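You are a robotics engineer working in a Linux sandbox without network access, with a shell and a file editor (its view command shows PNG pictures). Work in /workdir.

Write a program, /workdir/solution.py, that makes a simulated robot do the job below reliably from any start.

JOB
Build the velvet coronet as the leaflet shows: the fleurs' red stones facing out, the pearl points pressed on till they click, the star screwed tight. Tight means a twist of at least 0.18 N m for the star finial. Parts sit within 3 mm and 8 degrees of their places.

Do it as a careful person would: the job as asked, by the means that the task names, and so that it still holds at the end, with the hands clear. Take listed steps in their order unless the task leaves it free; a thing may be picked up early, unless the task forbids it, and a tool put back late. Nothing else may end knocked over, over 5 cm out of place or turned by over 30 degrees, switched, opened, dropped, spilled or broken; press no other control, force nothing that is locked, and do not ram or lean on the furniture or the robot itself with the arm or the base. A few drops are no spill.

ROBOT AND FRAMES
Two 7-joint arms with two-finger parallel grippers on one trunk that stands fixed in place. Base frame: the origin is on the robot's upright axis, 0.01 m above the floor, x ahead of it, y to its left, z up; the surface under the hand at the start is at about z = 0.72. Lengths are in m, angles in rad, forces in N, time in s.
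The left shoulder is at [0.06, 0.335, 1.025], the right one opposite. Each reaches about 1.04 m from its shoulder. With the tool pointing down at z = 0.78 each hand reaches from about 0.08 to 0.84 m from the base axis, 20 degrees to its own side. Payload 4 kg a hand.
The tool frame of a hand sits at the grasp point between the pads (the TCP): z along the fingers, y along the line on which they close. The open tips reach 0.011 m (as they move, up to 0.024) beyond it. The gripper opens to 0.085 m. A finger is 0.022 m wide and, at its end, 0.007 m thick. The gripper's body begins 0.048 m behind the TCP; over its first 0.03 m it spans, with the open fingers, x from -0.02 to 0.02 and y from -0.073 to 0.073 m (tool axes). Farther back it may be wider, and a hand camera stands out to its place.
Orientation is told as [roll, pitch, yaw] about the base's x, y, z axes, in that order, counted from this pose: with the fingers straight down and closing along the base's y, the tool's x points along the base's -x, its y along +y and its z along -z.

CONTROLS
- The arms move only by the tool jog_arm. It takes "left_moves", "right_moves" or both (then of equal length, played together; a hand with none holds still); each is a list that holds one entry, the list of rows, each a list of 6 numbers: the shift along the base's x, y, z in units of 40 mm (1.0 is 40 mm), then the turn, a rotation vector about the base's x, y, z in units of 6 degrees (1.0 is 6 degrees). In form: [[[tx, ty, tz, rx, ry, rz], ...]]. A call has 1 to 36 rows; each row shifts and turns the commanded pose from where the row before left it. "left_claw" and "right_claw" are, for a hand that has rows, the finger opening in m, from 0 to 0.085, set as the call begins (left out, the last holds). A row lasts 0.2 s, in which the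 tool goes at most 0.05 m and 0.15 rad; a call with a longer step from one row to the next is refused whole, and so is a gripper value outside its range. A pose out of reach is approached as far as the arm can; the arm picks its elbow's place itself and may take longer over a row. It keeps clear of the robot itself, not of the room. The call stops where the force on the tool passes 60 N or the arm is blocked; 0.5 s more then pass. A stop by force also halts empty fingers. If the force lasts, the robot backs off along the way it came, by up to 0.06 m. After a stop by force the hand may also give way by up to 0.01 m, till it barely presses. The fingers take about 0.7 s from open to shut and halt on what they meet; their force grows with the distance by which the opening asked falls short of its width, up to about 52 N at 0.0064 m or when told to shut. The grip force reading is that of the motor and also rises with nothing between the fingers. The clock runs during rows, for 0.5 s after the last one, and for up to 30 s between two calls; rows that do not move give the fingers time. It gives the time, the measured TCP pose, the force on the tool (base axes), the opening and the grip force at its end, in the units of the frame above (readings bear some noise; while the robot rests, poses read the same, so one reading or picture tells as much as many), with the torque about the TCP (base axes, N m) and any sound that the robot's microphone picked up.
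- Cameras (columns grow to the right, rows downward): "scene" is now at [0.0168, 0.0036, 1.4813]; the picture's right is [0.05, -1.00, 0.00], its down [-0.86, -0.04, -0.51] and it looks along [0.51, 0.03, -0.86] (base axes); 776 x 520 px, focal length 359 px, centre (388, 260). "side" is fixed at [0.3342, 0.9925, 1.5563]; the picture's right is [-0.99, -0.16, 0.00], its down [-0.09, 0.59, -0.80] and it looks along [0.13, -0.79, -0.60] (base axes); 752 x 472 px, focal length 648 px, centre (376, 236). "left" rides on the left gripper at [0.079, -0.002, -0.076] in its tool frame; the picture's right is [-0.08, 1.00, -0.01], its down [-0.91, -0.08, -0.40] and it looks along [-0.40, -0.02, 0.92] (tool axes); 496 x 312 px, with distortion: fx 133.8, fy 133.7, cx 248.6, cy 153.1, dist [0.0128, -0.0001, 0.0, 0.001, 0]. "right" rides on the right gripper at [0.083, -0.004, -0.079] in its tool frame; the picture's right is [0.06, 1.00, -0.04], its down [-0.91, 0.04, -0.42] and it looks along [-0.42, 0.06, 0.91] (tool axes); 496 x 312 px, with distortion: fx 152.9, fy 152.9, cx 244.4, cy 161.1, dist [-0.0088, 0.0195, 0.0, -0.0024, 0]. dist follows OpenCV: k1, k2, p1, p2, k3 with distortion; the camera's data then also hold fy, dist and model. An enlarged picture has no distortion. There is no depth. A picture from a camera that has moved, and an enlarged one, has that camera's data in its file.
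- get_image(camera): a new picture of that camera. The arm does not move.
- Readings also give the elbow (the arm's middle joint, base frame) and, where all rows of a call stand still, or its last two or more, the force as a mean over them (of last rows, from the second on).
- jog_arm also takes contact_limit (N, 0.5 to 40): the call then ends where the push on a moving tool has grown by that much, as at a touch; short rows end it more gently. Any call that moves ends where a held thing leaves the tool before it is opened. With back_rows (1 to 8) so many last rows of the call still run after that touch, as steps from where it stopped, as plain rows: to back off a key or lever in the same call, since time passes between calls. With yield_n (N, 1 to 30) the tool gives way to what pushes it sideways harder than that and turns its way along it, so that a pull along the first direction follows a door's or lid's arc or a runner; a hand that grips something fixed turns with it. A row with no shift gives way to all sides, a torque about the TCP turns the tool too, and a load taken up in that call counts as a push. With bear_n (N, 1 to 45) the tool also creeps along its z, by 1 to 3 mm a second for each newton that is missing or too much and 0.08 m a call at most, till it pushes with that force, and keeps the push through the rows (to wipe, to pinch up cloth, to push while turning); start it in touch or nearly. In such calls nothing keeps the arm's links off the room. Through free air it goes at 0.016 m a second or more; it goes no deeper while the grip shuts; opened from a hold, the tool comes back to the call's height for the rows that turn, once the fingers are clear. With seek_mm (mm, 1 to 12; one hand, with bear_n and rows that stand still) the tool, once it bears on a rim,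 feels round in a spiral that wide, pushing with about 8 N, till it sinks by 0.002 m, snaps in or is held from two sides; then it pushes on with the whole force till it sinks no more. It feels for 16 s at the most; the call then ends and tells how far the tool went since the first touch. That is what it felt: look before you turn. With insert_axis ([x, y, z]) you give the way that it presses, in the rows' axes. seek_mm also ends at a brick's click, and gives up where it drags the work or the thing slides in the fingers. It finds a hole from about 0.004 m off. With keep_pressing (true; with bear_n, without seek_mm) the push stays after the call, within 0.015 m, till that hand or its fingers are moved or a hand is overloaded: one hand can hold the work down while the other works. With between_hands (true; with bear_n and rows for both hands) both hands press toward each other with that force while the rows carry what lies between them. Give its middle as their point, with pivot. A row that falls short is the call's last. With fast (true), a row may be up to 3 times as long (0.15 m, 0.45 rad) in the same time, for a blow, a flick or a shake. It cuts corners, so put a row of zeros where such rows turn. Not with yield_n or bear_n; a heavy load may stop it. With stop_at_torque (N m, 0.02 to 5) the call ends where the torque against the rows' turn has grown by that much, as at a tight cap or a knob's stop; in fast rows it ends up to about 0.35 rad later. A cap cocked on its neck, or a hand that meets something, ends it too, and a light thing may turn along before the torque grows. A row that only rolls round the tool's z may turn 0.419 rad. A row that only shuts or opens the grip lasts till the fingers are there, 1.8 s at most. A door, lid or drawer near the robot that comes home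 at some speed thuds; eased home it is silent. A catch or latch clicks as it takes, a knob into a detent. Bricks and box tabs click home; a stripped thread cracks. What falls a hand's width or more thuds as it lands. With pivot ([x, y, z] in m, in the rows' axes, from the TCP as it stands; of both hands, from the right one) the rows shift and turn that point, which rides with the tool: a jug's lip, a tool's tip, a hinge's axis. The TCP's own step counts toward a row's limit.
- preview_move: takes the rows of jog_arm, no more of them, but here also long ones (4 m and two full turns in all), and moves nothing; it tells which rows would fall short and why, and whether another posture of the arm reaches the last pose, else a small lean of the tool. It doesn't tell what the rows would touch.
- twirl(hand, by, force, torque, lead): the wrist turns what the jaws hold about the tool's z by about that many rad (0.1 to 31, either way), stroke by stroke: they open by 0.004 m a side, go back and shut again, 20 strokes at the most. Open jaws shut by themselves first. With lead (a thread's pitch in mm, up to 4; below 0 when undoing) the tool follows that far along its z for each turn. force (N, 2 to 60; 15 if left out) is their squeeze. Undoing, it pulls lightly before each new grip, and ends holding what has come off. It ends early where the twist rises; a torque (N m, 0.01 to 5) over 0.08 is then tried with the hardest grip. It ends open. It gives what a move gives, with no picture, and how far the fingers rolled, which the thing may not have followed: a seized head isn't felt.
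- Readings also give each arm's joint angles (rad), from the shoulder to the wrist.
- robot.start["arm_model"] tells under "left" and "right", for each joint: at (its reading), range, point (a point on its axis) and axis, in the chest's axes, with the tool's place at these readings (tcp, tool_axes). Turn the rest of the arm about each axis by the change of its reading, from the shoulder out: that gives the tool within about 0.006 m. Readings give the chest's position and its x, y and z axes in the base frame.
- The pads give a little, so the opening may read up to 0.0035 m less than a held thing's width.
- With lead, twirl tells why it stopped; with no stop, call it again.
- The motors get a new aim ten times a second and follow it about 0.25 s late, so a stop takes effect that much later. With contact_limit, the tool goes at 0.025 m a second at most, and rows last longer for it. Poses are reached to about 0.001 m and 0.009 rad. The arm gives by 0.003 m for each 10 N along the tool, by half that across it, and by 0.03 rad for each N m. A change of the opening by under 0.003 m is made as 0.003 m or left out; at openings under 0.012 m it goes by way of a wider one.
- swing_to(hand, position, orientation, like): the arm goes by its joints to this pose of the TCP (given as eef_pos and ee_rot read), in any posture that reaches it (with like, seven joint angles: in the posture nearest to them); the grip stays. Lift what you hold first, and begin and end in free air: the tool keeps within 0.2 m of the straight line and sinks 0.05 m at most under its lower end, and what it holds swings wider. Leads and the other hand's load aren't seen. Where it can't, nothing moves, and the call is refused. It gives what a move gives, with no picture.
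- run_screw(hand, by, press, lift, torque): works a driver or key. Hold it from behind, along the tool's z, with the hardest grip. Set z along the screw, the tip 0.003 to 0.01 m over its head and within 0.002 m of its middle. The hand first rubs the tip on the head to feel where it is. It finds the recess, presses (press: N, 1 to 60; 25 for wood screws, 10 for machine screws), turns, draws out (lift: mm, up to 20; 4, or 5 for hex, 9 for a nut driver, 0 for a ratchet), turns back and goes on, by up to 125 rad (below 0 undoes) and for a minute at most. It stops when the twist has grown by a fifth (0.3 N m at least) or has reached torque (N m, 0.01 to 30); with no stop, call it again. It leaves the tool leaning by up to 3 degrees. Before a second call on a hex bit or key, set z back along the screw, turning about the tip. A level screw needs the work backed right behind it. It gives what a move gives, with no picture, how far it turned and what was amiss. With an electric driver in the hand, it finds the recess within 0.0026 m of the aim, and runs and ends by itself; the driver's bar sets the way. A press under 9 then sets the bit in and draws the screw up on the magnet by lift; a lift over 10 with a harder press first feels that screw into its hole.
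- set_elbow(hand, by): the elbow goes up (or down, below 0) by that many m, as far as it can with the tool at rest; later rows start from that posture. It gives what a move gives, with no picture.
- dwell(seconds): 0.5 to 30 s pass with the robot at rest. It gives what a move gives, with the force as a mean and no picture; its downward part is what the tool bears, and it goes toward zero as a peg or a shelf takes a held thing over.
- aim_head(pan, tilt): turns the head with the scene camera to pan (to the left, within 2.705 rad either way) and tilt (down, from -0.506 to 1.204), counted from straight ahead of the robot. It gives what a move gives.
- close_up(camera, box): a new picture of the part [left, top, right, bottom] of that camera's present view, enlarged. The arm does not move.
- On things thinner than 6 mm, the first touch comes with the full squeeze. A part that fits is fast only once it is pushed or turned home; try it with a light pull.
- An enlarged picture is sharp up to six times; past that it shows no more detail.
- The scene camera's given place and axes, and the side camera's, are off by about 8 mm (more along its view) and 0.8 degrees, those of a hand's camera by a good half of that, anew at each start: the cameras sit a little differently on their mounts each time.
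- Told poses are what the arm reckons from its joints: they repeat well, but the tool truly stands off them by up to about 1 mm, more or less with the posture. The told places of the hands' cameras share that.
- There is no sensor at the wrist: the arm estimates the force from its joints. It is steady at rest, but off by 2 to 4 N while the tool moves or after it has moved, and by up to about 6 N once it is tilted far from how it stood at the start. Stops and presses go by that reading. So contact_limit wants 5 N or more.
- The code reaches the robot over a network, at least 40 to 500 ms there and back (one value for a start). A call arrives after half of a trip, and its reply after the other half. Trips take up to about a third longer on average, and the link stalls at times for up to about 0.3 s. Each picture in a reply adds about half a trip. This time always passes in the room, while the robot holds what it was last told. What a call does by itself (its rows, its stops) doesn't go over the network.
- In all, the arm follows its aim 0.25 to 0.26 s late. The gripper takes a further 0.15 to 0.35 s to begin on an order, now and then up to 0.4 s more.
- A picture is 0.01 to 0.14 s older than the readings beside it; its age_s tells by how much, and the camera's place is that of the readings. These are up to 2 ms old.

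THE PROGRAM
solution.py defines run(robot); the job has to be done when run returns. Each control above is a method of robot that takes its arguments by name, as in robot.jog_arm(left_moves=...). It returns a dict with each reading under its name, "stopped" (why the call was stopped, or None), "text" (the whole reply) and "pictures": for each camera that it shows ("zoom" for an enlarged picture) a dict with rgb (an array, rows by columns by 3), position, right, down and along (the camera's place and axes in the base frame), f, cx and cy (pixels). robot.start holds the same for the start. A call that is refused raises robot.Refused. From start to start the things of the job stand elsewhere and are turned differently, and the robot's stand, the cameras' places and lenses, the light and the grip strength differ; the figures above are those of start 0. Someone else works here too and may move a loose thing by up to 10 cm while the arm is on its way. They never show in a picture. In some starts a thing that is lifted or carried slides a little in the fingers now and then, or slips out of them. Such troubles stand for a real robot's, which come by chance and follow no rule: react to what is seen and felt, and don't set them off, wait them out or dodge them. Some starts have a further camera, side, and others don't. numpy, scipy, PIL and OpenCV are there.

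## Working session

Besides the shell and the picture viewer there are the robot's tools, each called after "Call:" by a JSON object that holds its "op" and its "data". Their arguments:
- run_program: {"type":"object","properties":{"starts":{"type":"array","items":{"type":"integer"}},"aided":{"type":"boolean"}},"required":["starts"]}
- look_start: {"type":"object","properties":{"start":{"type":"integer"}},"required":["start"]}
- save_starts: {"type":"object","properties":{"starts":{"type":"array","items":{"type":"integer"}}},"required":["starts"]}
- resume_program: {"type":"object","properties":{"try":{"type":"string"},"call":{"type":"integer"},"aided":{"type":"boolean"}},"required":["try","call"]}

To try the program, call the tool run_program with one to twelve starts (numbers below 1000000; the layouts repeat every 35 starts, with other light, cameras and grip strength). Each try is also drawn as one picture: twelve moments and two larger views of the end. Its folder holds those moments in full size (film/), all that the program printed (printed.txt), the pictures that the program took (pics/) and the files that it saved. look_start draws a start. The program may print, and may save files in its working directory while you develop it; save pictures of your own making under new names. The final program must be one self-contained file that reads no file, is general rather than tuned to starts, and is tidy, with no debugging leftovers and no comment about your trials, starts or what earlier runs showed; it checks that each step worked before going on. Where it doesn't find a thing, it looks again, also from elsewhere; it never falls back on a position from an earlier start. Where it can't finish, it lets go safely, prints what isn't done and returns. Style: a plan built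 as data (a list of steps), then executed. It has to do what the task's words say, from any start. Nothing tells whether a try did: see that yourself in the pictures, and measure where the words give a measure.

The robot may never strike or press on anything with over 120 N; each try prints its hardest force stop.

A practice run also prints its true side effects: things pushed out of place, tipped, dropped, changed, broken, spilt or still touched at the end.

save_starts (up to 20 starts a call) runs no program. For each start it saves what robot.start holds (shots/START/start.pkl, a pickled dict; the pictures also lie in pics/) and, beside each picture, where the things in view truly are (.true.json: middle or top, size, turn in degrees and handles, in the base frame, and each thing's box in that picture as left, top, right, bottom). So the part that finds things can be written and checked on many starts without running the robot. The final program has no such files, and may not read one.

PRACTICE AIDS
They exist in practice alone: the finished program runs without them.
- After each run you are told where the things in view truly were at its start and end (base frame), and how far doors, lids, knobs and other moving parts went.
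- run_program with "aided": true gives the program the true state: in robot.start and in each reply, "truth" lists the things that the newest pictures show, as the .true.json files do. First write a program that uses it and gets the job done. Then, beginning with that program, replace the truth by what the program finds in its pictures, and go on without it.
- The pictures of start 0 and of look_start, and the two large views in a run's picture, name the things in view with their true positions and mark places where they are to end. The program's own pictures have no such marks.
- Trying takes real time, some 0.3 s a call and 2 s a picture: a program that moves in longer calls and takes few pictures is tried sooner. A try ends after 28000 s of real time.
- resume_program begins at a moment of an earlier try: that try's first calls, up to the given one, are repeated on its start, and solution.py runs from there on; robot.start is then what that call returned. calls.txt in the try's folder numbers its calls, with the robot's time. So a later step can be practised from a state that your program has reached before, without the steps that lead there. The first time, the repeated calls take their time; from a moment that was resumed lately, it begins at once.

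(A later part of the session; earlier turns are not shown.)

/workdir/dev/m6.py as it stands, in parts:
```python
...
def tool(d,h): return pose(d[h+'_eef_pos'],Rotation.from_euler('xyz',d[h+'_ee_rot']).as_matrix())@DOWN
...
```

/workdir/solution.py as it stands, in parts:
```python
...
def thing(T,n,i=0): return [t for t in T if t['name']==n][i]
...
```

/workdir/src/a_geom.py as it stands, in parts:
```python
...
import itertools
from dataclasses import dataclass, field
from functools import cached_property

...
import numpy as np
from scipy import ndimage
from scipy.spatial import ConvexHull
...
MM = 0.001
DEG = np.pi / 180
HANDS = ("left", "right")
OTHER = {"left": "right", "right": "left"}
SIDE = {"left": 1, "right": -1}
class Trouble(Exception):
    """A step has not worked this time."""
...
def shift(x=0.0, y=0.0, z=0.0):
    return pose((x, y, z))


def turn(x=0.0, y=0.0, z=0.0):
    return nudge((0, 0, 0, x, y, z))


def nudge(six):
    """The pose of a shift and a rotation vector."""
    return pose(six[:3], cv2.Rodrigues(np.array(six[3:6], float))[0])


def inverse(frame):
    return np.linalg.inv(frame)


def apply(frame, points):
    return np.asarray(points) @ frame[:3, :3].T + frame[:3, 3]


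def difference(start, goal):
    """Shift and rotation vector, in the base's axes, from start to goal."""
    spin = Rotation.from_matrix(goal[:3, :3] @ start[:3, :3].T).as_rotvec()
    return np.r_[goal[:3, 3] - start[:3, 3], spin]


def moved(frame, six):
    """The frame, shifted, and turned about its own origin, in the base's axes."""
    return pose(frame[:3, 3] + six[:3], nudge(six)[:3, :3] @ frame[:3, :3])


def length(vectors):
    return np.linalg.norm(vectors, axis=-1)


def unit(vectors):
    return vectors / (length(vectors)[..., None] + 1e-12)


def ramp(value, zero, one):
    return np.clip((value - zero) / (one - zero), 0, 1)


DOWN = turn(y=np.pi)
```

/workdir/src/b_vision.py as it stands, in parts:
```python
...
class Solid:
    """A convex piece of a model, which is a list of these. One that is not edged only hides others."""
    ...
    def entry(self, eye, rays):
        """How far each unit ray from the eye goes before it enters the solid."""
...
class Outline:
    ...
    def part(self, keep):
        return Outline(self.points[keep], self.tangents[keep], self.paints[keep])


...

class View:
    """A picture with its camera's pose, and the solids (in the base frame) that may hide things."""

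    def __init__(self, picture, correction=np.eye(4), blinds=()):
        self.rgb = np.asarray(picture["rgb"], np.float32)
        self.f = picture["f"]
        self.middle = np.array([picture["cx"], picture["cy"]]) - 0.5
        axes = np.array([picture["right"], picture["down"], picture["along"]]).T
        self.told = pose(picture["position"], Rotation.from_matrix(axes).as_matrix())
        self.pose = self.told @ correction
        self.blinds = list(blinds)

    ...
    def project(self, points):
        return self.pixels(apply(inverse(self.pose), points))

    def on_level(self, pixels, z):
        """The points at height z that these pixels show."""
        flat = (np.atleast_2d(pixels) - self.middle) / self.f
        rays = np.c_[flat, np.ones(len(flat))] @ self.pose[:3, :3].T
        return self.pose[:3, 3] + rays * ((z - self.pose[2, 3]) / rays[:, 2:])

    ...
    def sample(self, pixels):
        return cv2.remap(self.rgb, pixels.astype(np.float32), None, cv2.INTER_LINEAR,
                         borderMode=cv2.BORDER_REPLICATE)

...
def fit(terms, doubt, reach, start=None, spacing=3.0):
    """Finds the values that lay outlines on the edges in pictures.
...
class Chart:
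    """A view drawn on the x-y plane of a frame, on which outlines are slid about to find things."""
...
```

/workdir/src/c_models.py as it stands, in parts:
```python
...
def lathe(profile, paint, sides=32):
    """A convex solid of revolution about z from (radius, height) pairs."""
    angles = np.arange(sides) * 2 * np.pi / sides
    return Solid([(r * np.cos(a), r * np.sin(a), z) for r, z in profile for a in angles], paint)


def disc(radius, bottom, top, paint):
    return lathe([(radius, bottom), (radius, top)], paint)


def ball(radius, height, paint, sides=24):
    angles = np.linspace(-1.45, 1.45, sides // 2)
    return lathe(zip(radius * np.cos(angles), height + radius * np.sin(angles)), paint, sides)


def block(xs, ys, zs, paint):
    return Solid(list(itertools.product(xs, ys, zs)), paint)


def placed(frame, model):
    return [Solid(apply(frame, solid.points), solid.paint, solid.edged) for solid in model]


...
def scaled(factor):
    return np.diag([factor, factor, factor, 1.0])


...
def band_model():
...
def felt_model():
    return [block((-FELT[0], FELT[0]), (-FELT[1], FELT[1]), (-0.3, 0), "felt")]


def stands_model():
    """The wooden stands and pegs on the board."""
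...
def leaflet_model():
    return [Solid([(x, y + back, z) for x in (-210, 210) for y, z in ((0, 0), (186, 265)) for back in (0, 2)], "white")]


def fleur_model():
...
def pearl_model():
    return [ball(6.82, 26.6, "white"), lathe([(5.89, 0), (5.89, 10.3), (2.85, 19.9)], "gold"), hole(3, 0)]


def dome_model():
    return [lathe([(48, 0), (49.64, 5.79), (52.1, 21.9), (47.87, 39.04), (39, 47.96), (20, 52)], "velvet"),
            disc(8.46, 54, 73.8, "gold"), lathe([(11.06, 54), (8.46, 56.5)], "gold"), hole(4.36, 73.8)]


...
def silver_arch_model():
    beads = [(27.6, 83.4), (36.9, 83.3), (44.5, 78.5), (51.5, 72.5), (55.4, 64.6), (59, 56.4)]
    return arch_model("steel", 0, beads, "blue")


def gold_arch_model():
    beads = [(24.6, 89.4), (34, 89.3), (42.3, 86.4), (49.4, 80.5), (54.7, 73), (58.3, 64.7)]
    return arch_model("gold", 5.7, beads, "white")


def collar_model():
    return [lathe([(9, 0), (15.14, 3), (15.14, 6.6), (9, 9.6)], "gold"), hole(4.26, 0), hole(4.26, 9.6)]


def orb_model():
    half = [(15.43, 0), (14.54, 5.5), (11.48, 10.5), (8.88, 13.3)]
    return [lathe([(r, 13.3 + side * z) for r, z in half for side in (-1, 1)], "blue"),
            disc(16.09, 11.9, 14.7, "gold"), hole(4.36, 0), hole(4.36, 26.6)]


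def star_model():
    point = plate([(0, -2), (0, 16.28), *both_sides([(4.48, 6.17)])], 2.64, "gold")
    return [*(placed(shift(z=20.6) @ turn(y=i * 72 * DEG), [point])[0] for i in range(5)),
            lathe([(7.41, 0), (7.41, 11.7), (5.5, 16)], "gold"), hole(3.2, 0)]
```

```bash
cd /workdir && cat > src/d_rig.py <<'EOF'


# ---------------------------------------------------------------- the robot

ROW = np.array([0.04] * 3 + [6 * DEG] * 3)
UPPER_ARM, FOREARM, WRIST = 0.4208, 0.3143, 0.3095
WIDE_OPEN = 0.085


def shoulder(hand):
    return np.array([0.06, 0.33 * SIDE[hand], 1.025])


def tip(opening):
    """How far the fingertips reach beyond the tool's centre point."""
    return np.sqrt((57.15 * MM) ** 2 - (opening / 2 - 5.5 * MM) ** 2) - 33 * MM


def hand_boxes(wide, narrow):
    """Boxes in the tool's frame that hold the hand at any opening between these two."""
    inner, outer, end = narrow / 2 / MM, wide / 2 / MM, tip(narrow) / MM
    finger = [(11, inner, outer + 7.5, end - 37.5, end), (7.5, inner, outer + 16, end - 12, end - 4),
              (7.5, inner, outer + 20, end - 24, end - 12), (12, inner, outer + 25, end - 38, end - 24)]
    finger += [(20, inner + 5 - 0.4 * inner * i, min(outer + 33 + 10 * i, 74), end - 50 - 12 * i, end - 38 - 12 * i)
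               for i in range(3)]
    body = [(-20, 20, min(outer + 64, 74), -80, -48), (-39, 39, 39, -125, -78), (-47, 47, 47, -350, -125),
            (-65, -37, 20, -125, -85), (60, 104, 24, -125, -72), (35, 78, 48, -170, -125)]
    boxes = [((-x, side * near, back), (x, side * far, front)) for x, near, far, back, front in finger for side in (-1, 1)]
    boxes += [((low, -y, back), (high, y, front)) for low, high, y, back, front in body]
    return np.sort(boxes, axis=1) * MM


def posture(hand, tools):
    """The arm's stretch, the wrist's bend and the wrist's roll that these tool poses call for."""
    way = tools[..., :3, 3] - WRIST * tools[..., :3, 2] - shoulder(hand)
    stretch, ahead = length(way), unit(way)
    out = unit(np.cross((0, 0, SIDE[hand]), ahead))
    bulge = np.cos(25 * DEG) * np.cross(ahead, out) * SIDE[hand] + np.sin(25 * DEG) * out
    along = np.clip((stretch ** 2 + FOREARM ** 2 - UPPER_ARM ** 2) / (2 * stretch * FOREARM), -1, 1)[..., None]
    forearm = np.einsum("...i,...ij->...j", along * ahead - np.sqrt(1 - along ** 2) * bulge, tools[..., :3, :3])
    return stretch, np.arccos(forearm[..., 2]), -SIDE[hand] * np.arctan2(forearm[..., 1], forearm[..., 0])


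class Arm:
    def __init__(self, rig, hand):
        self.rig, self.hand = rig, hand
        self.offset = np.zeros(3)
        self.aim = self.pose
        self.load = None

    def reading(self, name):
        return np.array(self.rig.readings[f"{self.hand}_{name}"], float)

    @property
    def pose(self):
        rotation = Rotation.from_euler("xyz", self.reading("ee_rot")).as_matrix()
        return pose(self.reading("eef_pos") + self.offset, rotation) @ DOWN

    @property
    def opening(self):
        return float(self.reading("opening"))

    @property
    def other(self):
        return self.rig.arms[OTHER[self.hand]]

    @property
    def camera(self):
        return self.rig.cameras[self.hand]

    def solids(self):
        boxes = hand_boxes(self.opening, self.opening) + [[-0.5 * MM], [0.5 * MM]]
        joints = [apply(self.pose, (0, 0, -WRIST)), self.reading("elbow"), shoulder(self.hand)]
        joint = ball(0.05, 0, "robot", 8).points
        return (placed(self.pose, [block(*box.T, "robot") for box in boxes])
                + [Solid(np.r_[joint + near, joint + far], "robot") for near, far in zip(joints, joints[1:])])

    def follow(self, path, opening=None, **options):
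        """Takes the tool through these poses, one a row, and tells whether something stopped it."""
        if opening is not None:
            options[f"{self.hand}_claw"] = float(min(opening, WIDE_OPEN))
        for first in range(0, len(path), 36):
            poses = path[first:first + 36]
            rows = [(difference(start, goal) / ROW).tolist() for start, goal in zip([self.aim, *poses], poses)]
            reply = self.rig.call("jog_arm", **{f"{self.hand}_moves": [rows]}, **options)
            miss = difference(poses[-1], self.pose)
            short = length(miss[:3]) > 4 * MM or length(miss[3:]) > 3 * DEG
            settled = reply["stopped"] or short or "bear_n" in options or "out of reach" in reply["text"]
            self.aim = self.pose if settled else moved(poses[-1], 0.3 * miss)
            if reply["stopped"]:
                return True
            if short and "bear_n" not in options:
                raise Trouble(f"the {self.hand} hand has not reached its goal")
        return False

    def slide(self, goal, step=0.012, opening=None, **options):
        """Takes the tool straight to a pose near by, and tells whether something stopped it."""
        way = difference(self.aim, goal)
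        count = int(max(length(way[:3]) / step, length(way[3:]) / 0.1)) + 1
        return self.follow([moved(self.aim, way * (i + 1) / count) for i in range(count)], opening, **options)

    def set_opening(self, opening):
        self.follow([self.aim], opening)


class Camera:
    def __init__(self, rig, name, picture):
        self.rig, self.name = rig, name
        self.arm = rig.arms.get(name)
        self.whole = View(picture)
        self.mount = inverse(self.arm.pose) @ self.whole.told if self.arm else self.whole.told
        self.correction = np.eye(4)

    @property
    def pose(self):
        return (self.arm.pose if self.arm else np.eye(4)) @ self.mount @ self.correction

    def look(self, points, tiles=(1, 1)):
        """An enlarged view of these points, pieced together from so many pictures across and down."""
        size, tiles = np.array(self.whole.rgb.shape[1::-1]), np.array(tiles)
        pixels = np.clip(self.whole.pixels(apply(inverse(self.pose), points)), 0, size)
        low, high = pixels.min(0), pixels.max(0)
        box = np.minimum(np.ceil(size * max(*((high - low) / tiles + 2) / size, 1 / 6)), size)
        tiles = np.clip(np.ceil((high - low - 2) / (box - 2)), 1, tiles).astype(int)
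        first = np.rint((low + high - (box - 2) * tiles) / 2 - 1)
        corners = [np.clip(first + (box - 2) * index, 0, size - box) for index in np.ndindex(*tiles)]
        replies = [self.rig.call("close_up", camera=self.name, box=[int(edge) for edge in (*corner, *corner + box)])
                   for corner in corners]
        view = View(pieced([reply["pictures"]["zoom"] for reply in replies]),
                    [solid for arm in self.rig.arms.values() for solid in arm.solids()])
        return self.corrected(view)

    def corrected(self, view):
        view.pose = pose(self.arm.offset if self.arm else 0) @ view.told @ self.correction
        return view


class Rig:
    """The robot with its latest readings and the sounds that it has heard."""

    def __init__(self, robot):
        self.robot = robot
        self.readings = dict(robot.start)
        self.sounds = []
        self.arms = {hand: Arm(self, hand) for hand in HANDS}
        self.cameras = {name: Camera(self, name, robot.start["pictures"][name]) for name in ("scene", *HANDS)}

    def call(self, control, **arguments):
        try:
            reply = getattr(self.robot, control)(**arguments)
        except self.robot.Refused as refusal:
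            raise Trouble(f"{control} was refused: {refusal}") from refusal
        self.readings.update(reply)
        if reply.get("heard"):
            self.sounds.append(str(reply["heard"]))
        return reply
EOF
python3 - <<'EOF'
s=open('/workdir/src/b_vision.py').read()
s=s.replace("def __init__(self, picture, correction=np.eye(4), blinds=()):","def __init__(self, picture, blinds=()):").replace("self.pose = self.told @ correction","self.pose = self.told")
s=s.replace('''class View:''','''def pieced(pictures):
    """Joins equally enlarged pictures that a camera took from one place."""
    middles = np.array([(picture["cx"], picture["cy"]) for picture in pictures])
    middle = middles.max(0)
    shape = pictures[0]["rgb"].shape[:2]
    size = tuple(int(side) for side in np.ptp(middles, axis=0) + shape[::-1])
    weight = np.outer(*(np.minimum(np.arange(1, side + 1), np.arange(side, 0, -1)) for side in shape))[..., None]
    total = sum(cv2.warpAffine(np.dstack([picture["rgb"] * weight, weight]).astype(np.float32),
                               np.c_[np.eye(2), middle - own], size) for picture, own in zip(pictures, middles))
    return {**pictures[0], "rgb": total[..., :3] / (total[..., 3:] + 1e-6), "cx": middle[0], "cy": middle[1]}


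class View:''')
open('/workdir/src/b_vision.py','w').write(s)
EOF
cat > src/e_parts.py <<'EOF'


# ---------------------------------------------------------------- the kinds of parts and how to hold them

ROUND = 24
FROM_TOP = DOWN
FROM_SIDE = turn(y=np.pi / 2)
FROM_FACE = turn(z=np.pi / 2) @ FROM_SIDE


@dataclass
class Hold:
    """A family of grips at a point of a part, in mm and degrees.

    One with the use "fit" can put the part in its place, one with "pass" leaves
    room for the other hand to take it, and one with "shift" can only move it to
    a better spot. The tool may be twisted about its own axis, pitched about the
    line on which it closes, set aside, and reach so far past the point.
    """
    use: str
    point: tuple
    width: float
    approach: np.ndarray
    pasts: tuple
    pitch: int = 45
    asides: tuple = (0,)
    twist: float = 0
    cost: float = 0


@dataclass
class Grip:
    """A pose of the tool in a part's frame."""
    use: str
    frame: np.ndarray
    width: float
    cost: float


def surface(model, step):
    """Points about a step apart on the surfaces of a model."""
    points = []
    for solid in model:
        for a, b, c in solid.points[ConvexHull(solid.points).simplices]:
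            u, v = np.meshgrid(*(np.linspace(0, 1, int(1.5 * length(corner - a) / step) + 2) for corner in (b, c)))
            points.append(a + np.c_[u[u + v <= 1], v[u + v <= 1]] @ [b - a, c - a])
    points = np.concatenate([solid.points for solid in model] + points)
    return points[np.unique(np.rint(points / step), axis=0, return_index=True)[1]]


class Kind:
    """A kind of thing, in metres at its true size, with its frame halfway up its axis.

    It looks the same folds times in a turn about that axis. rests are the turns
    (in degrees about x and y) in which it is mostly found, falls the other ones
    in which it can lie.
    """

    def __init__(self, name, model, size, folds=1, rests=((0, 0),), falls=(), holds=(), reversible=False,
                 centred=True, grain=2.5):
        heights = np.concatenate([solid.points[:, 2] for solid in model])
        self.half = heights.max() / 2 * size * MM if centred else 0
        self.to_frame = shift(z=-self.half) @ scaled(size * MM)
        self.name, self.size, self.folds, self.reversible, self.grain = name, size, folds, reversible, grain * MM
        self.model = placed(self.to_frame, model)
        self.corners = np.concatenate([solid.points for solid in self.model])
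        self.radius = length(self.corners).max()
        self.twins = [turn(z=2 * np.pi * i / folds) for i in range(folds)]
        self.rests, self.falls = self.lying(rests), self.lying(falls)
        self.grips = [grip for hold in holds for grip in self.grips_of(hold)]
        self.outlines = {}

    @cached_property
    def cloud(self):
        return surface(self.model, self.grain)

    def lying(self, turns):
        """Poses on a level floor, with every yaw that makes a difference."""
        poses = []
        for x, y in turns:
            rest = turn(x * DEG, y * DEG)
            corners = apply(rest, self.corners)
            upright = x == y == 0
            span = 2 * np.pi / (self.folds if upright else 1)
            count = 1 if upright and self.folds == ROUND else int(span * length(corners[:, :2]).max() / (4 * MM)) + 1
            poses += [shift(z=-corners[:, 2].min()) @ turn(z=span * i / count) @ rest for i in range(count)]
        return poses

    def grips_of(self, hold):
        width = hold.width * self.size * MM
        if hold.approach is FROM_SIDE:
            spins = [(turn(z=spin * DEG), abs(spin) / 30) for spin in (-20, -10, 0, 10, 20)]
        else:
            spins = [(twin, 0) for twin in (self.twins if self.folds > 1 else [np.eye(4), turn(z=np.pi)])]
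        flips = (0,) if hold.approach is FROM_TOP and not any(hold.point[:2]) else (0, np.pi)
        for (spin, cost), pitch, past, aside, flip in itertools.product(
                spins, range(-hold.pitch, hold.pitch + 1, 15), hold.pasts, hold.asides, flips):
            frame = (spin @ pose(apply(self.to_frame, hold.point)) @ hold.approach @ turn(z=hold.twist * DEG)
                     @ turn(y=pitch * DEG) @ shift(x=aside * MM, z=past * MM - tip(width)) @ turn(z=flip))
            yield Grip(hold.use, frame, width,
                       hold.cost + cost + 0.4 * hold.pasts.index(past) + 0.08 * abs(aside - hold.asides[0]))

    def outline(self, eye):
        """A rough outline as seen from about that place."""
        key = (*np.rint(6 * unit(eye)), np.rint(2 * np.log(length(eye))))
        if key not in self.outlines:
            self.outlines[key] = outline(self.model, eye, self.radius / 10)
        return self.outlines[key]

    def standard(self, frame):
        """Of the poses that look the same, the one with z upward and, if round, x downward."""
        if self.reversible and frame[2, 2] < 0:
            frame = frame @ DOWN
        if self.folds == ROUND:
            frame = frame @ turn(z=np.arctan2(-frame[2, 1], -frame[2, 0]))
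        return frame


def catalogue(size):
    edges = (0, 4, -4, 7.5, -7.5)
    fleur = [Hold("fit", (0, 0, 48), 4.4, FROM_TOP, (8, 5)),
             Hold("pass", (0, 0, 16.2), 18.2, FROM_FACE, (3, 1.3), 15, (6, 0)),
             Hold("shift", (0, 0, 31), 38.5, FROM_FACE, (3, 1.3), asides=edges),
             Hold("shift", (0, 0, 29.7), 59.4, FROM_FACE, (3, 1.3), asides=edges, twist=90, cost=1)]
    pearl = [Hold("fit", (0, 0, 26.6), 13.6, FROM_TOP, (8,)),
             Hold("pass", (0, 0, 7), 11.8, FROM_SIDE, (3.5, 2.5), 30, (5.5, 4)),
             Hold("shift", (0, 0, 26.6), 13.6, FROM_SIDE, (4, 3), asides=edges),
             Hold("shift", (0, 0, 6), 11.8, FROM_SIDE, (3.5, 2), asides=(0, 7.5, -4), cost=0.3),
             Hold("shift", (0, 0, 16.7), 33.4, FROM_SIDE, (4, 3), asides=edges, twist=90, cost=0.6),
             *(Hold("shift", (0, 0, 26.6), 13.6, FROM_SIDE, (4, 3), asides=(-7.5,), twist=twist, cost=1)
               for twist in (-40, -20, 20, 40))]
    star = [Hold("fit", (0, 0, 26), 5.4, FROM_TOP, (8,), 15),
            Hold("pass", (0, 0, 7.4), 19.2, FROM_FACE, (4, 2.5), 30, (6,)),
            *(Hold("shift", (5 * np.sin(twist * DEG), 0, 20.6 + 5 * np.cos(twist * DEG)), 31, FROM_FACE, (3, 1.5),
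                   asides=edges, twist=twist, cost=abs(twist) / 200) for twist in (-144, -72, 0, 72, 144)),
            Hold("shift", (0, 0, 18.4), 36.9, FROM_FACE, (3, 1.5), asides=edges, twist=90, cost=0.3)]
    dome = [Hold("fit", (0, 0, 68), 16.9, FROM_TOP, (5,))]
    collar = [Hold("fit", (0, 0, 4.8), 30.3, FROM_TOP, (3.3, 2), asides=edges),
              Hold("pass", (0, 0, 4.8), 30.3, FROM_SIDE, (4,), 30, (6,))]
    orb = [Hold("fit", (0, 0, 13.3), 31, FROM_TOP, (7, 4), asides=edges),
           Hold("pass", (0, 0, 13.3), 31, FROM_SIDE, (4,), 45, (7,))]

    def arch(name, model, rise):
        holds = [Hold("fit", (31, 0, 81.3 + rise), 13.2, FROM_TOP, (7,)),
                 Hold("pass", (59.2, 0, 35), 3.7, FROM_FACE, (4,), 15)]
        return Kind(name, model, size, 2, falls=((86, 0),), holds=holds)

    kinds = [Kind("dome", dome_model(), size, ROUND, falls=((0, 25), (0, 90), (0, 150)), holds=dome, grain=4),
             arch("silver arch", silver_arch_model(), 0),
             arch("gold arch", gold_arch_model(), 5.7),
             Kind("orb", orb_model(), size, ROUND, falls=((0, 35), (0, 70), (0, 90)), holds=orb, reversible=True),
             Kind("fleur", fleur_model(), size, falls=((90, 0), (-83, 0), (-97, 0)), holds=fleur),
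             Kind("pearl point", pearl_model(), size, ROUND, ((0, 0), (0, 88)), ((0, 65), (0, 115)), pearl),
             Kind("star", star_model(), size, 2, ((0, 0), (100, 0), (82, 0)), ((120, 0), (60, 0)), star),
             Kind("collar", collar_model(), size, ROUND, ((0, 0), (0, 32)), ((0, 60), (0, 90)), collar, True)]
    return {kind.name: kind for kind in kinds}
EOF
cat > src/f_bench.py <<'EOF'


# ---------------------------------------------------------------- what stands where

FAR = 0.04
BOX_CORNERS = np.array(list(itertools.product((0, 1), repeat=3)))


class Thing:
    """A thing whose pose is kept in the frame of what carries it: an arm, the band, or else the base."""

    def __init__(self, kind, frame=None):
        self.kind, self.local, self.carrier = kind, frame, None

    @property
    def known(self):
        return self.local is not None

    @property
    def pose(self):
        return self.carrier.pose @ self.local if self.carrier else self.local

    @property
    def position(self):
        return self.pose[:3, 3]

    def put(self, frame, carrier=None):
        self.local, self.carrier = inverse(carrier.pose) @ frame if carrier else frame, carrier

    def surroundings(self, margin):
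        """The corners of a box round the thing."""
        span = np.array([self.kind.corners.min(0) - margin, self.kind.corners.max(0) + margin])
        return apply(self.pose, span[BOX_CORNERS, range(3)])


def gap(boxes, points):
    """The least distance, along any axis, from boxes to points; below zero for a point inside."""
    near = points[np.all((points > boxes[:, 0].min(0) - FAR) & (points < boxes[:, 1].max(0) + FAR), axis=1)]
    outside = np.full((len(boxes), len(near)), -np.inf)
    for middle, half, along in zip(boxes.mean(1).T, np.ptp(boxes, axis=1).T / 2, near.T):
        np.maximum(outside, abs(along - middle[:, None]) - half[:, None], out=outside)
    return outside.min(initial=FAR)


@lru_cache(maxsize=None)
def hand_cloud(millimetres):
    return surface([block(*box.T, "robot") for box in hand_boxes(millimetres * MM, millimetres * MM)], 7 * MM)


class Bench:
    """The band, the board, the parts and the furniture round them."""

    def __init__(self, band, board, size, names=()):
        self.size, self.mm = size, size * MM
        self.band = Thing(Kind("band", band_model(), size, 4, centred=False, grain=4), band)
        self.board = Thing(Kind("board", felt_model(), size, 2, centred=False), board)
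        self.stands = Kind("stands", stands_model(), size, centred=False, grain=3)
        corners = np.array([(1, 1), (1, -1), (-1, -1), (-1, 1), (1, 1)]) * FELT * self.mm
        edge = np.concatenate([np.linspace(a, b, int(length(b - a) / (3 * MM))) for a, b in zip(corners, corners[1:])])
        self.board_cloud = np.r_[self.stands.cloud, np.c_[edge, np.zeros(len(edge))]]
        self.leaflet, self.table_edge, self.furniture = None, None, np.zeros((0, 3))
        kinds = catalogue(size) if names else {}
        self.parts = [Thing(kind) for kind in kinds.values() for name in names if name == kind.name]

    def furnish(self, leaflet, table_edge):
        """Takes note of the leaflet and of the rack that stands beyond the table's right edge."""
        self.leaflet, self.table_edge = leaflet, table_edge
        rack = block((table_edge + 0.015, table_edge + 0.05), (0.085, 0.5), (-0.02, 0.24), "rack")
        self.furniture = np.r_[apply(self.board.pose, surface([rack], 8 * MM)),
                               apply(leaflet.pose @ shift(y=-5 * MM), leaflet.kind.cloud)]

    def loose(self, name=None):
        return [part for part in self.parts if not part.carrier and name in (None, part.kind.name)]

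    def level(self, points):
        """The height of the table, the felt or the band's floor under each point."""
        on_felt = np.all(abs(apply(inverse(self.board.pose), points)[..., :2]) < np.multiply(FELT, self.mm), axis=-1)
        in_band = length((points - self.band.position)[..., :2]) < RIM * self.mm
        return self.board.position[2] + self.mm * np.where(in_band, BAND_FLOOR, np.where(on_felt, 0, -BOARD_THICKNESS))

    def obstacles(self, arm, but=None):
        """Points on all that this arm's hand has to keep off."""
        things = [self.band] + [part for part in self.parts if part.known and part not in (but, arm.load)]
        return np.concatenate([apply(thing.pose, thing.kind.cloud) for thing in things]
                              + [apply(self.board.pose, self.board_cloud), self.furniture])

    def headroom(self, boxes, tool):
        """How high the boxes stay above what is under them."""
        corners = apply(tool, boxes[:, BOX_CORNERS, range(3)])
        return (corners[..., 2] - self.level(corners)).min()

    def clearance(self, boxes, tool, obstacles):
        return min(gap(boxes, apply(inverse(tool), obstacles)), self.headroom(boxes, tool))
EOF
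cat > src/g_motion.py <<'EOF'


# ---------------------------------------------------------------- getting about

PARKING_JOINTS = [-0.8, 0.3, -0.8, 1.6, 0.2, 1.5, 1.2]


def parking(hand, yaw):
    return shift(0.38, 0.42 * SIDE[hand], 1.08) @ turn(z=yaw) @ DOWN


def state_of(tool):
    """A tool's position, its tilt about x and y, and its yaw."""
    tilt = unit(np.cross((0, 0, -1), tool[:3, 2])) * np.arccos(np.clip(-tool[2, 2], -1, 1))
    level = turn(*-tilt) @ tool @ DOWN
    return np.r_[tool[:3, 3], tilt[:2], np.arctan2(level[1, 0], level[0, 0])]


def tool_at(state):
    return pose(state[:3]) @ turn(state[3], state[4]) @ turn(z=state[5]) @ DOWN


def strain(hand, tools):
    """How awkward these tool poses are for an arm; infinite out of its reach."""
    stretch, bend, roll = posture(hand, tools)
    tilt = np.arccos(np.clip(-tools[..., 2, 2], -1, 1))
    cost = (tilt / 0.5 + 2 * ramp(stretch, 0.68, 0.72) + ramp(stretch, 0.38, 0.28) + ramp(bend, 0.6, 0.35)
            + 1.5 * ramp(abs(roll - 0.15), 2.2, 2.85))
    possible = ((stretch < 0.72) & (stretch > 0.28) & (bend > 0.35) & (bend < 1.9) & (abs(roll - 0.15) < 2.85)
                & (tilt < 56 * DEG))
    return np.where(possible, cost, np.inf)


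class Mover:
    """Takes the hands from place to place, clear of all that is known."""

    def __init__(self, rig, bench):
        self.rig, self.bench = rig, bench

    @staticmethod
    def boxes(arm, opening):
        boxes = hand_boxes(max(opening, arm.opening), min(opening, arm.opening))
        load = placed(arm.load.local, arm.load.kind.model) if arm.load else []
        return np.array([*boxes, *((solid.points.min(0), solid.points.max(0)) for solid in load)])

    def obstacles(self, arm):
        other = apply(arm.other.pose, hand_cloud(5 * int(arm.other.opening / (5 * MM) + 1)))
        return np.r_[self.bench.obstacles(arm), other]

    @staticmethod
    def rolls(arm, states):
        """The wrist's roll along a way that starts where the arm is."""
        rolls = np.unwrap(posture(arm.hand, np.array([tool_at(state) for state in states]))[2])
        return rolls + 2 * np.pi * np.rint((arm.reading("joint angles")[6] - rolls[0]) / (2 * np.pi))

    def routes(self, arm, goal):
        """Ways to the goal as lists of states, the short and low ones first."""
        start, end = state_of(arm.aim), state_of(goal)
        end[5] += SIDE[arm.hand] * 2 * np.pi * np.rint(self.rolls(arm, np.linspace(start, end, 30))[-1] / (2 * np.pi))
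        hubs = apply(self.bench.board.pose, [(x, y, 0) for x in (-0.21, 0, 0.21) for y in (-0.12, 0)])
        lowest = min(start[2], end[2])
        routes = [[start, end]]
        for height in np.arange(lowest, max(lowest, self.bench.board.position[2] + 0.32) + 0.015, 0.015):
            up, over = (np.r_[state[:2], max(state[2], height), state[3:]] for state in (start, end))
            routes.append([start, up, over, end])
            routes += [[start, up, np.r_[x, y, height, 0, 0, start[5]], np.r_[x, y, height, 0, 0, end[5]], over, end]
                       for x, y, _ in hubs]
        return sorted(routes, key=lambda route: length(np.diff(route, axis=0)[:, :3]).sum() + 0.01 * len(route))

    def within_reach(self, arm, route):
        states = np.concatenate([np.linspace(a, b, 8) for a, b in zip(route, route[1:])])
        stretch, bend, _ = posture(arm.hand, np.array([tool_at(state) for state in states]))
        twist = abs(self.rolls(arm, states) - 0.15)
        return all(values.max() <= max(limit, values[0] + 0.001)
                   for values, limit in ((stretch, 0.724), (-stretch, -0.25), (-bend, -0.25), (twist, 3.0)))

    def is_free(self, start, end, boxes, obstacles, margin):
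        sweep = length(end[:3] - start[:3]) + 0.2 * length(end[3:5] - start[3:5]) + 0.11 * abs(end[5] - start[5])
        done = 0
        while done < sweep:
            spare = self.bench.clearance(boxes, tool_at(start + (end - start) * done / sweep), obstacles) - margin
            if spare < 0:
                return False
            done += spare + max(0.7 * margin, 3 * MM)
        return True

    def route(self, arm, goal, opening):
        """The best way that keeps a margin, which is smaller only while leaving or nearing a tight spot."""
        boxes, obstacles = self.boxes(arm, opening), self.obstacles(arm)
        first, last = (self.bench.clearance(boxes, tool, obstacles) - 2 * MM for tool in (arm.aim, goal))
        routes = self.routes(arm, goal)

        @lru_cache(maxsize=None)
        def free(start, end, margin):
            return self.is_free(np.array(start), np.array(end), boxes, obstacles, margin)

        for margin in (12 * MM, 5 * MM):
            for route in routes:
                margins = [margin] * (len(route) - 1)
                if len(route) > 2:
                    margins[0], margins[-1] = min(margin, first), min(margin, last)
                if (all(free(tuple(a), tuple(b), least) for a, b, least in zip(route, route[1:], margins))
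                        and self.within_reach(arm, route)):
                    return route
        raise Trouble(f"the {arm.hand} hand has no free way")

    def travel(self, arm, goal, opening=None):
        route = self.route(arm, goal, arm.opening if opening is None else opening)
        path = []
        for start, end in zip(route, route[1:]):
            way = end - start
            count = np.ceil(max(length(way[:3]) / 0.035, (length(way[3:5]) + abs(way[5])) / 0.145))
            if count:
                path += [tool_at(start + way * min(row / count, 1)) for row in np.arange(1, count + 2)]
        if arm.follow(path or [goal], opening):
            raise Trouble(f"the {arm.hand} hand was stopped on its way")

    def park(self, arm):
        spots = np.array([parking(arm.hand, yaw * DEG) for yaw in range(0, 360, 30)])
        if length(arm.pose[:3, 3] - spots[0, :3, 3]) > 0.01:
            turning = abs(posture(arm.hand, spots)[2] - arm.reading("joint angles")[6])
            self.travel(arm, spots[np.argmin(3 * strain(arm.hand, spots) + turning)])

    def lookouts(self, arm, point, distance):
        """Tool poses in free air from which the hand's camera sees a point past the fingers, easy ones first."""
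        tilts = [(0, 0)] + [(0.4 * np.cos(a), 0.4 * np.sin(a)) for a in np.arange(8) * np.pi / 4]
        back = pose(-arm.camera.mount[:3, 3] - distance * unit(np.array([-0.16, 0, 1])))
        tools = np.array([tool_at(np.r_[point, tilt, yaw * DEG]) @ back for tilt in tilts for yaw in range(0, 360, 45)])
        costs = strain(arm.hand, tools)
        boxes, obstacles = self.boxes(arm, WIDE_OPEN), self.obstacles(arm)
        return [tools[index] for index in np.argsort(costs)
                if costs[index] < 2.2 and self.bench.clearance(boxes, tools[index], obstacles) > 0.03]
EOF
sed -i 's/from functools import cached_property/from functools import cached_property, lru_cache/; s/from dataclasses import dataclass, field/from dataclasses import dataclass/; s/^from scipy import ndimage/from scipy import ndimage\nfrom scipy.optimize import least_squares/' src/a_geom.py
cat > src/h_setup.py <<'EOF'


# ---------------------------------------------------------------- getting one's bearings

def clear_the_view(rig):
    """Puts both hands aside with their elbows up."""
    for hand, arm in rig.arms.items():
        yaw = SIDE[hand] * np.pi / 2
        spot = parking(hand, yaw)[:3, 3]
        arm.slide(shift(z=max(spot[2] - arm.pose[2, 3], 0)) @ arm.pose, 0.03)
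        rig.call("swing_to", hand=hand, position=spot.tolist(), orientation=[0, 0, yaw], like=PARKING_JOINTS)
        arm.aim = arm.pose


def fit_pose(model, views, frame, doubt, reach, spacing=3.0):
    """The pose near frame at which the model best fits the views, and that fit."""
    terms = [(model, view, lambda six, to_camera=inverse(view.pose): to_camera @ moved(frame, six)) for view in views]
    result = fit(terms, doubt, reach, spacing=spacing)
    return moved(frame, result.values), result


def upright(across, up, yaw):
    """The doubt in the pose of a thing that stands level."""
    return across, across, up, 1e-4, 1e-4, yaw


def find_band(kind, view, near, reach, heights=(0,), yaws=(0,), cell=1.5 * MM):
    """The band's pose within reach of a pose, and the score of its fit."""
    chart = Chart(view, near, [-reach - 0.25] * 2, [reach + 0.25] * 2, cell)
    guesses = [shift(z=height) @ turn(z=yaw) for height in heights for yaw in yaws]
    found = [chart.slide(outline(kind.model, apply(inverse(guess), chart.eye), 4 * MM), guess, reach)[0]
             for guess in guesses]
    doubt = upright(0.005, np.ptp(heights) + 1e-4, 0.1)
    frame, result = fit_pose(kind.model, [view], max(found, key=lambda entry: entry[0])[1], doubt, 4 * cell)
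    return frame, result.score


def find_board(kind, view, band):
    """The pose of the board on which the band stands."""
    chart = Chart(view, pose(band[:3, 3]), (-0.6, -0.6), (0.6, 0.6), 4 * MM)
    guesses = [turn(z=yaw * DEG) for yaw in np.arange(-180, 0, 1.5)]
    found = [chart.slide(outline(kind.model, apply(inverse(guess), chart.eye), 0.01), guess, 0.12)[0]
             for guess in guesses]
    frame, result = fit_pose(kind.model, [view], max(found, key=lambda entry: entry[0])[1],
                             upright(0.01, 0.01, 0.05), 0.012, spacing=10)
    return frame, result.score


def find_leaflet(view, board):
    kind = Kind("leaflet", leaflet_model(), 1, centred=False, grain=8)
    chart = Chart(view, board, (-0.8, -0.1), (0.8, 1.3), 6 * MM)
    guesses = [shift(x, 0.2, -BOARD_THICKNESS * MM) @ turn(z=yaw * DEG)
               for x in np.arange(-0.2, 0.21, 0.02) for yaw in range(-20, 21, 2)]
    found = [chart.slide(kind.outline(apply(inverse(guess), chart.eye)), guess, 0.06)[0] for guess in guesses]
    return Thing(kind, fit_pose(kind.model, [view], max(found, key=lambda entry: entry[0])[1],
                                upright(0.02, 1e-4, 0.05), 0.02, spacing=10)[0])


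def find_table_edge(view, board, felt_edge):
    """How far the wooden top goes along the board's x."""
    xs, ys = np.meshgrid(np.arange(felt_edge + 0.008, felt_edge + 0.2, MM), np.arange(-0.15, 0.1, 2 * MM))
    profile = np.median(view.sample(view.project(apply(board, np.dstack([xs, ys, 0 * xs - BOARD_THICKNESS * MM])))), 0)
    red = profile[:, 0]
    return xs[0, 2 + np.argmax(red[:-4] - red[4:])]


def survey_points(board):
    return apply(board, list(itertools.product((-0.43, 0.43), (-0.21, 0.24), (-0.01, 0.09))))


def furnish(bench, view):
    bench.furnish(find_leaflet(view, bench.board.pose), find_table_edge(view, bench.board.pose, FELT[0] * bench.mm))


def first_sight(rig):
    """The bench as the head's camera alone shows it, looking further round if need be."""
    blank = Bench(shift(0.55, 0.05, 0.738), np.eye(4), 1.025)
    for head in (None, (0, 1.0), (0.5, 1.0), (-0.5, 1.0)):
        if head:
            rig.call("aim_head", pan=head[0], tilt=head[1])
            rig.cameras["scene"] = Camera(rig, "scene", rig.call("get_image", camera="scene")["pictures"]["scene"])
        view = rig.cameras["scene"].look(list(itertools.product((0.25, 1.0), (-0.45, 0.55), (0.73,))))
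        band, score = find_band(blank.band.kind, view, blank.band.pose, 0.3, (-0.03, 0, 0.03),
                                np.arange(6) * 15 * DEG, 2 * MM)
        board, board_score = find_board(blank.board.kind, view, band)
        if score > 0.2 and board_score > 0.15:
            band[:3, :3] = board[:3, :3]
            for frame in (band, board):
                frame[:3, 3] = view.on_level(view.project(frame[:3, 3]), blank.band.position[2])
            bench = Bench(band, board, blank.size)
            furnish(bench, view)
            return bench
    raise Trouble("the band is nowhere to be seen")


def band_sightings(rig, bench, arm):
    """Views of the band from tool poses that differ as much as they can, each with the band's pose in it."""
    mover = Mover(rig, bench)
    spots = mover.lookouts(arm, apply(bench.band.pose, (0, 0, 0.04)), 0.26)
    chosen = spots[:1]
    while len(chosen) < min(6, len(spots)):
        chosen.append(max(spots, key=lambda spot: min(length(spot[:3, 0] - other[:3, 0])
                                                      + 2 * length(spot[:3, 2] - other[:3, 2]) for other in chosen)))
    sightings = []
    for spot in sorted(chosen, key=lambda tool: -posture(arm.hand, tool)[2]):
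        try:
            mover.travel(arm, spot, WIDE_OPEN)
        except Trouble:
            continue
        view = arm.camera.look(apply(bench.band.pose, disc(0.1, 0.01, 0.04, "band").points))
        band, score = find_band(bench.band.kind, view, bench.band.pose, 0.04, np.arange(-0.024, 0.03, 0.012))
        if score > 0.25:
            sightings.append((arm.hand, view, band))
    mover.park(arm)
    return sightings


def calibrate(rig, rough, sightings):
    """Fits the cameras' mounts, the arms' offsets and the band's pose and size to all the sightings."""
    model, names = rough.band.kind.model, list(rig.cameras)
    doubt = np.r_[upright(0.03, 0.015, 0.05), 0.04, [0.5 * MM] * 3, ([0.008] * 3 + [0.015] * 3) * 3]

    def correction(values, name):
        return nudge(values[10 + 6 * names.index(name):])

    def offset(values, name):
        return values[7:10] * SIDE.get(name, 0)

    def place(name, view):
        return lambda values: (inverse(pose(offset(values, name)) @ view.told @ correction(values, name))
                               @ moved(rough.band.pose, values) @ scaled(1 + values[6]))

    def misses(values):
        marks = lathe([(0.07, 0.04)], "band", 4).points
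        return np.concatenate([values / doubt] + [
            (view.pixels(apply(place(name, view)(values), marks)) - view.project(apply(band, marks))).ravel()
            for name, view, band in sightings])

    start = least_squares(misses, 0 * doubt, x_scale=doubt, loss="soft_l1", f_scale=2).x
    result = fit([(model, view, place(name, view)) for name, view, _ in sightings], doubt, 2 * MM, start)
    if result.score < 0.25:
        raise Trouble("the cameras do not agree on the band")
    for name, camera in rig.cameras.items():
        camera.correction = correction(result.values, name)
    for hand, arm in rig.arms.items():
        arm.aim = pose(offset(result.values, hand) - arm.offset) @ arm.aim
        arm.offset = offset(result.values, hand)
    return moved(rough.band.pose, result.values), rough.size * (1 + result.values[6])


def take_bearings(rig, names):
    """Finds the band, board and furniture, and trues up the cameras. Gives the bench and a view of it all."""
    clear_the_view(rig)
    rough = first_sight(rig)
    sightings = [sighting for arm in rig.arms.values() for sighting in band_sightings(rig, rough, arm)]
    if any(sum(name == hand for name, _, _ in sightings) < 4 for hand in HANDS):
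        raise Trouble("the hands' cameras have not seen the band well enough")
    overview = rig.cameras["scene"].look(survey_points(rough.board.pose), (3, 2))
    sightings.append(("scene", overview, find_band(rough.band.kind, overview, rough.band.pose, 0.02, (-0.03, 0, 0.03))[0]))
    band, size = calibrate(rig, rough, sightings)
    rig.cameras["scene"].corrected(overview)
    bench = Bench(band, rough.board.pose, size, names)
    board = find_board(bench.board.kind, overview, band)[0]
    board[:3, 3] = overview.on_level(overview.project(board[:3, 3]), band[2, 3])
    bench.board.put(board)
    furnish(bench, overview)
    return bench, overview
EOF
cat > dev/z_dev.py <<'EOF'


# ---------------------------------------------------------------- DEV ONLY
import pickle, time, os, traceback
np.set_printoptions(precision=3, suppress=True, linewidth=200)
class Recorder:
    def __init__(s, robot):
        s._r=robot; s.start=robot.start; s.Refused=robot.Refused; s.log=[]; s.truth={}; s.wait=0
        s._note(robot.start)
    def _note(s,rep):
        if rep.get('truth'): s.truth=rep['truth']
    def __getattr__(s,name):
        if name.startswith('_'): raise AttributeError(name)
        def f(**a):
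            t=time.time()
            try: rep=getattr(s._r,name)(**a)
            except s.Refused as e:
                s.log.append((name,a,str(e))); raise
            s.wait+=time.time()-t
            s._note(rep); s.log.append((name,a,strip(rep))); return rep
        return f
def strip(rep):
    d=dict(rep); d['pictures']={k:{**p,'rgb':cv2.imencode('.png',p['rgb'],[cv2.IMWRITE_PNG_COMPRESSION,1])[1]} for k,p in rep.get('pictures',{}).items()}
    return d
_run=run
def run(robot):
    global REC
    REC=Recorder(robot); t=time.time()
    try: _run(REC)
    except Exception: print('CRASH',traceback.format_exc()[-900:])
    finally:
        pickle.dump((strip(robot.start),REC.log),open('rec.pkl','wb'))
        open('trace.txt','w').write('\n'.join(TRACE)+'\n')
        print('real %.0f wait %.0f cpu %.0f calls %d pics %d'%(time.time()-t,REC.wait,time.process_time(),len(REC.log),sum(n=='close_up' for n,_,_ in REC.log)))
EOF
cat > dev/z_trace.py <<'EOF'

TRACE=[]
def log(*a):
    r=globals().get('REC'); n=len(r.log) if r else 0
    TRACE.append('[%d] '%n+' '.join('%.3f'%x if isinstance(x,float) else str(x) for x in a))
    if globals().get('ECHO'): print(TRACE[-1])
def spy(owner,name,after):
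    f=owner[name] if isinstance(owner,dict) else getattr(owner,name)
    def g(*a,**k):
        r=f(*a,**k); after(r,*a,**k); return r
    if isinstance(owner,dict): owner[name]=g
    else: setattr(owner,name,g)
def yaw_of(T): return float(np.degrees(np.arctan2(T[1,0],T[0,0])))
spy(globals(),'find_band',lambda r,*a,**k:log('band',(r[0][:3,3]*1000).round(1),yaw_of(r[0]),r[1]))
spy(globals(),'find_board',lambda r,*a,**k:log('board',(r[0][:3,3]*1000).round(1),yaw_of(r[0]),r[1]))
spy(globals(),'fit',lambda r,terms,*a,**k:len(terms)>8 and log('calib',(r.values*1000).round(1),np.round(r.scores,2)))
spy(globals(),'furnish',lambda r,b,v:log('furnish k',b.size,'band',(b.band.position*1000).round(1),yaw_of(b.band.pose),'edge',b.table_edge,'leaflet',(inverse(b.board.pose)@b.leaflet.pose)[:3,3],yaw_of(inverse(b.board.pose)@b.leaflet.pose)))
EOF
cat > dev/x8.py <<'EOF'

def run(robot):
    rig=Rig(robot); take_bearings(rig,[])
    print(TRACE[-1])
EOF
cat src/[a-h]_*.py dev/x8.py dev/z_trace.py dev/z_dev.py > solution.py; python3 -c "import solution"
```

```text
(no output)
```

Call:
{"op": "run_program", "data": {"starts": [0,6], "aided": true}}

```text
start 0: the program ran to its end; ended at 65 s after 37 calls; force stops 0; side effects: none; picture: runs/011_start0/film.png
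truly, at the start (base frame, m): coronet band middle [0.476, 0.056, 0.803], turned -101.0 degrees; velvet dome middle [0.447, 0.278, 0.765], turned -101.0 degrees; silver arch middle [0.554, 0.257, 0.77], turned -101.0 degrees; gold arch middle [0.614, 0.245, 0.773], turned -101.0 degrees; gold fleur middle [0.348, -0.066, 0.759], turned 82.0 degrees; gold fleur middle [0.415, -0.08, 0.759], turned 79.0 degrees; gold fleur middle [0.481, -0.093, 0.759], turned 79.0 degrees; gold fleur middle [0.548, -0.106, 0.759], turned 79.0 degrees; gold collar middle [0.296, -0.234, 0.73], turned 133.0 degrees; blue orb middle [0.425, -0.205, 0.742], turned -101.0 degrees; pearl point middle [0.347, -0.111, 0.735], turned 94.0 degrees; pearl point middle [0.403, -0.137, 0.745], turned -101.0 degrees; pearl point middle [0.421, -0.256, 0.732], turned -102.0 degrees; pearl point middle [0.537, -0.163, 0.745], turned -101.0 degrees; star finial middle [0.47, -0.327, 0.726], turned -119.0 degrees; coronet board middle [0.476, 0.056, 0.732], turned -101.0 degrees
truly, at the end (base frame, m): coronet band middle [0.476, 0.056, 0.803], turned -101.0 degrees; velvet dome middle [0.447, 0.278, 0.765], turned -101.0 degrees; silver arch middle [0.554, 0.257, 0.77], turned -101.0 degrees; gold arch middle [0.614, 0.245, 0.773], turned -101.0 degrees; gold fleur middle [0.348, -0.066, 0.759], turned 82.0 degrees; gold fleur middle [0.415, -0.08, 0.759], turned 79.0 degrees; gold fleur middle [0.481, -0.093, 0.759], turned 79.0 degrees; gold fleur middle [0.548, -0.106, 0.759], turned 79.0 degrees; gold collar middle [0.296, -0.234, 0.73], turned 133.0 degrees; blue orb middle [0.425, -0.205, 0.742], turned -101.0 degrees; pearl point middle [0.347, -0.111, 0.735], turned 94.0 degrees;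 pearl point middle [0.403, -0.137, 0.745], turned -101.0 degrees; pearl point middle [0.421, -0.256, 0.732], turned -102.0 degrees; pearl point middle [0.537, -0.163, 0.745], turned -101.0 degrees; star finial middle [0.47, -0.327, 0.726], turned -119.0 degrees
[37] furnish k 1.004 band [476.9  56.7 727.3] -101.487 edge 0.395 leaflet [-0.017  0.219 -0.009] -2.973
real 82 wait 71 cpu 12 calls 37 pics 19

start 6: the program ran to its end; ended at 66 s after 37 calls; force stops 0; side effects: none; picture: runs/011_start6/film.png
truly, at the start (base frame, m): coronet band middle [0.674, 0.041, 0.807], turned -79.0 degrees; velvet dome middle [0.561, 0.245, 0.768], turned -79.0 degrees; silver arch middle [0.672, 0.266, 0.773], turned -79.0 degrees; gold arch middle [0.735, 0.278, 0.776], turned -79.0 degrees; gold fleur middle [0.602, -0.114, 0.761], turned 103.0 degrees; gold fleur middle [0.667, -0.114, 0.762], turned 101.0 degrees; gold fleur middle [0.737, -0.101, 0.762], turned 101.0 degrees; gold fleur middle [0.807, -0.088, 0.762], turned 101.0 degrees; gold collar middle [0.686, -0.295, 0.731], turned 8.0 degrees; blue orb middle [0.726, -0.232, 0.744], turned -79.0 degrees; pearl point middle [0.589, -0.221, 0.737], turned -134.0 degrees; pearl point middle [0.634, -0.253, 0.737], turned -87.0 degrees; pearl point middle [0.609, -0.287, 0.737], turned 134.0 degrees; pearl point middle [0.832, -0.284, 0.728], turned -152.0 degrees; star finial middle [0.889, -0.262, 0.727], turned -10.0 degrees; coronet board middle [0.674, 0.041, 0.733], turned -79.0 degrees
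truly, at the end (base frame, m): coronet band middle [0.674, 0.041, 0.807], turned -79.0 degrees; velvet dome middle [0.561, 0.245, 0.768], turned -79.0 degrees; silver arch middle [0.672, 0.266, 0.773], turned -79.0 degrees; gold arch middle [0.735, 0.278, 0.776], turned -79.0 degrees; gold fleur middle [0.602, -0.114, 0.761], turned 103.0 degrees; gold fleur middle [0.667, -0.114, 0.762], turned 101.0 degrees; gold fleur middle [0.737, -0.101, 0.762], turned 101.0 degrees; gold fleur middle [0.807, -0.088, 0.762], turned 101.0 degrees; gold collar middle [0.686, -0.295, 0.731], turned 8.0 degrees; blue orb middle [0.726, -0.232, 0.744], turned -79.0 degrees; pearl point middle [0.589, -0.221, 0.737], turned -134.0 degrees; pearl point middle [0.634, -0.253, 0.737], turned -87.0 degrees; pearl point middle [0.609, -0.287, 0.737], turned 134.0 degrees; pearl point middle [0.832, -0.284, 0.728], turned -152.0 degrees; star finial middle [0.889, -0.262, 0.727], turned -10.0 degrees
[37] furnish k 1.030 band [674.1  40.4 729.4] -79.155 edge 0.370 leaflet [ 0.065  0.21  -0.008] 3.392
real 81 wait 70 cpu 12 calls 37 pics 19
```

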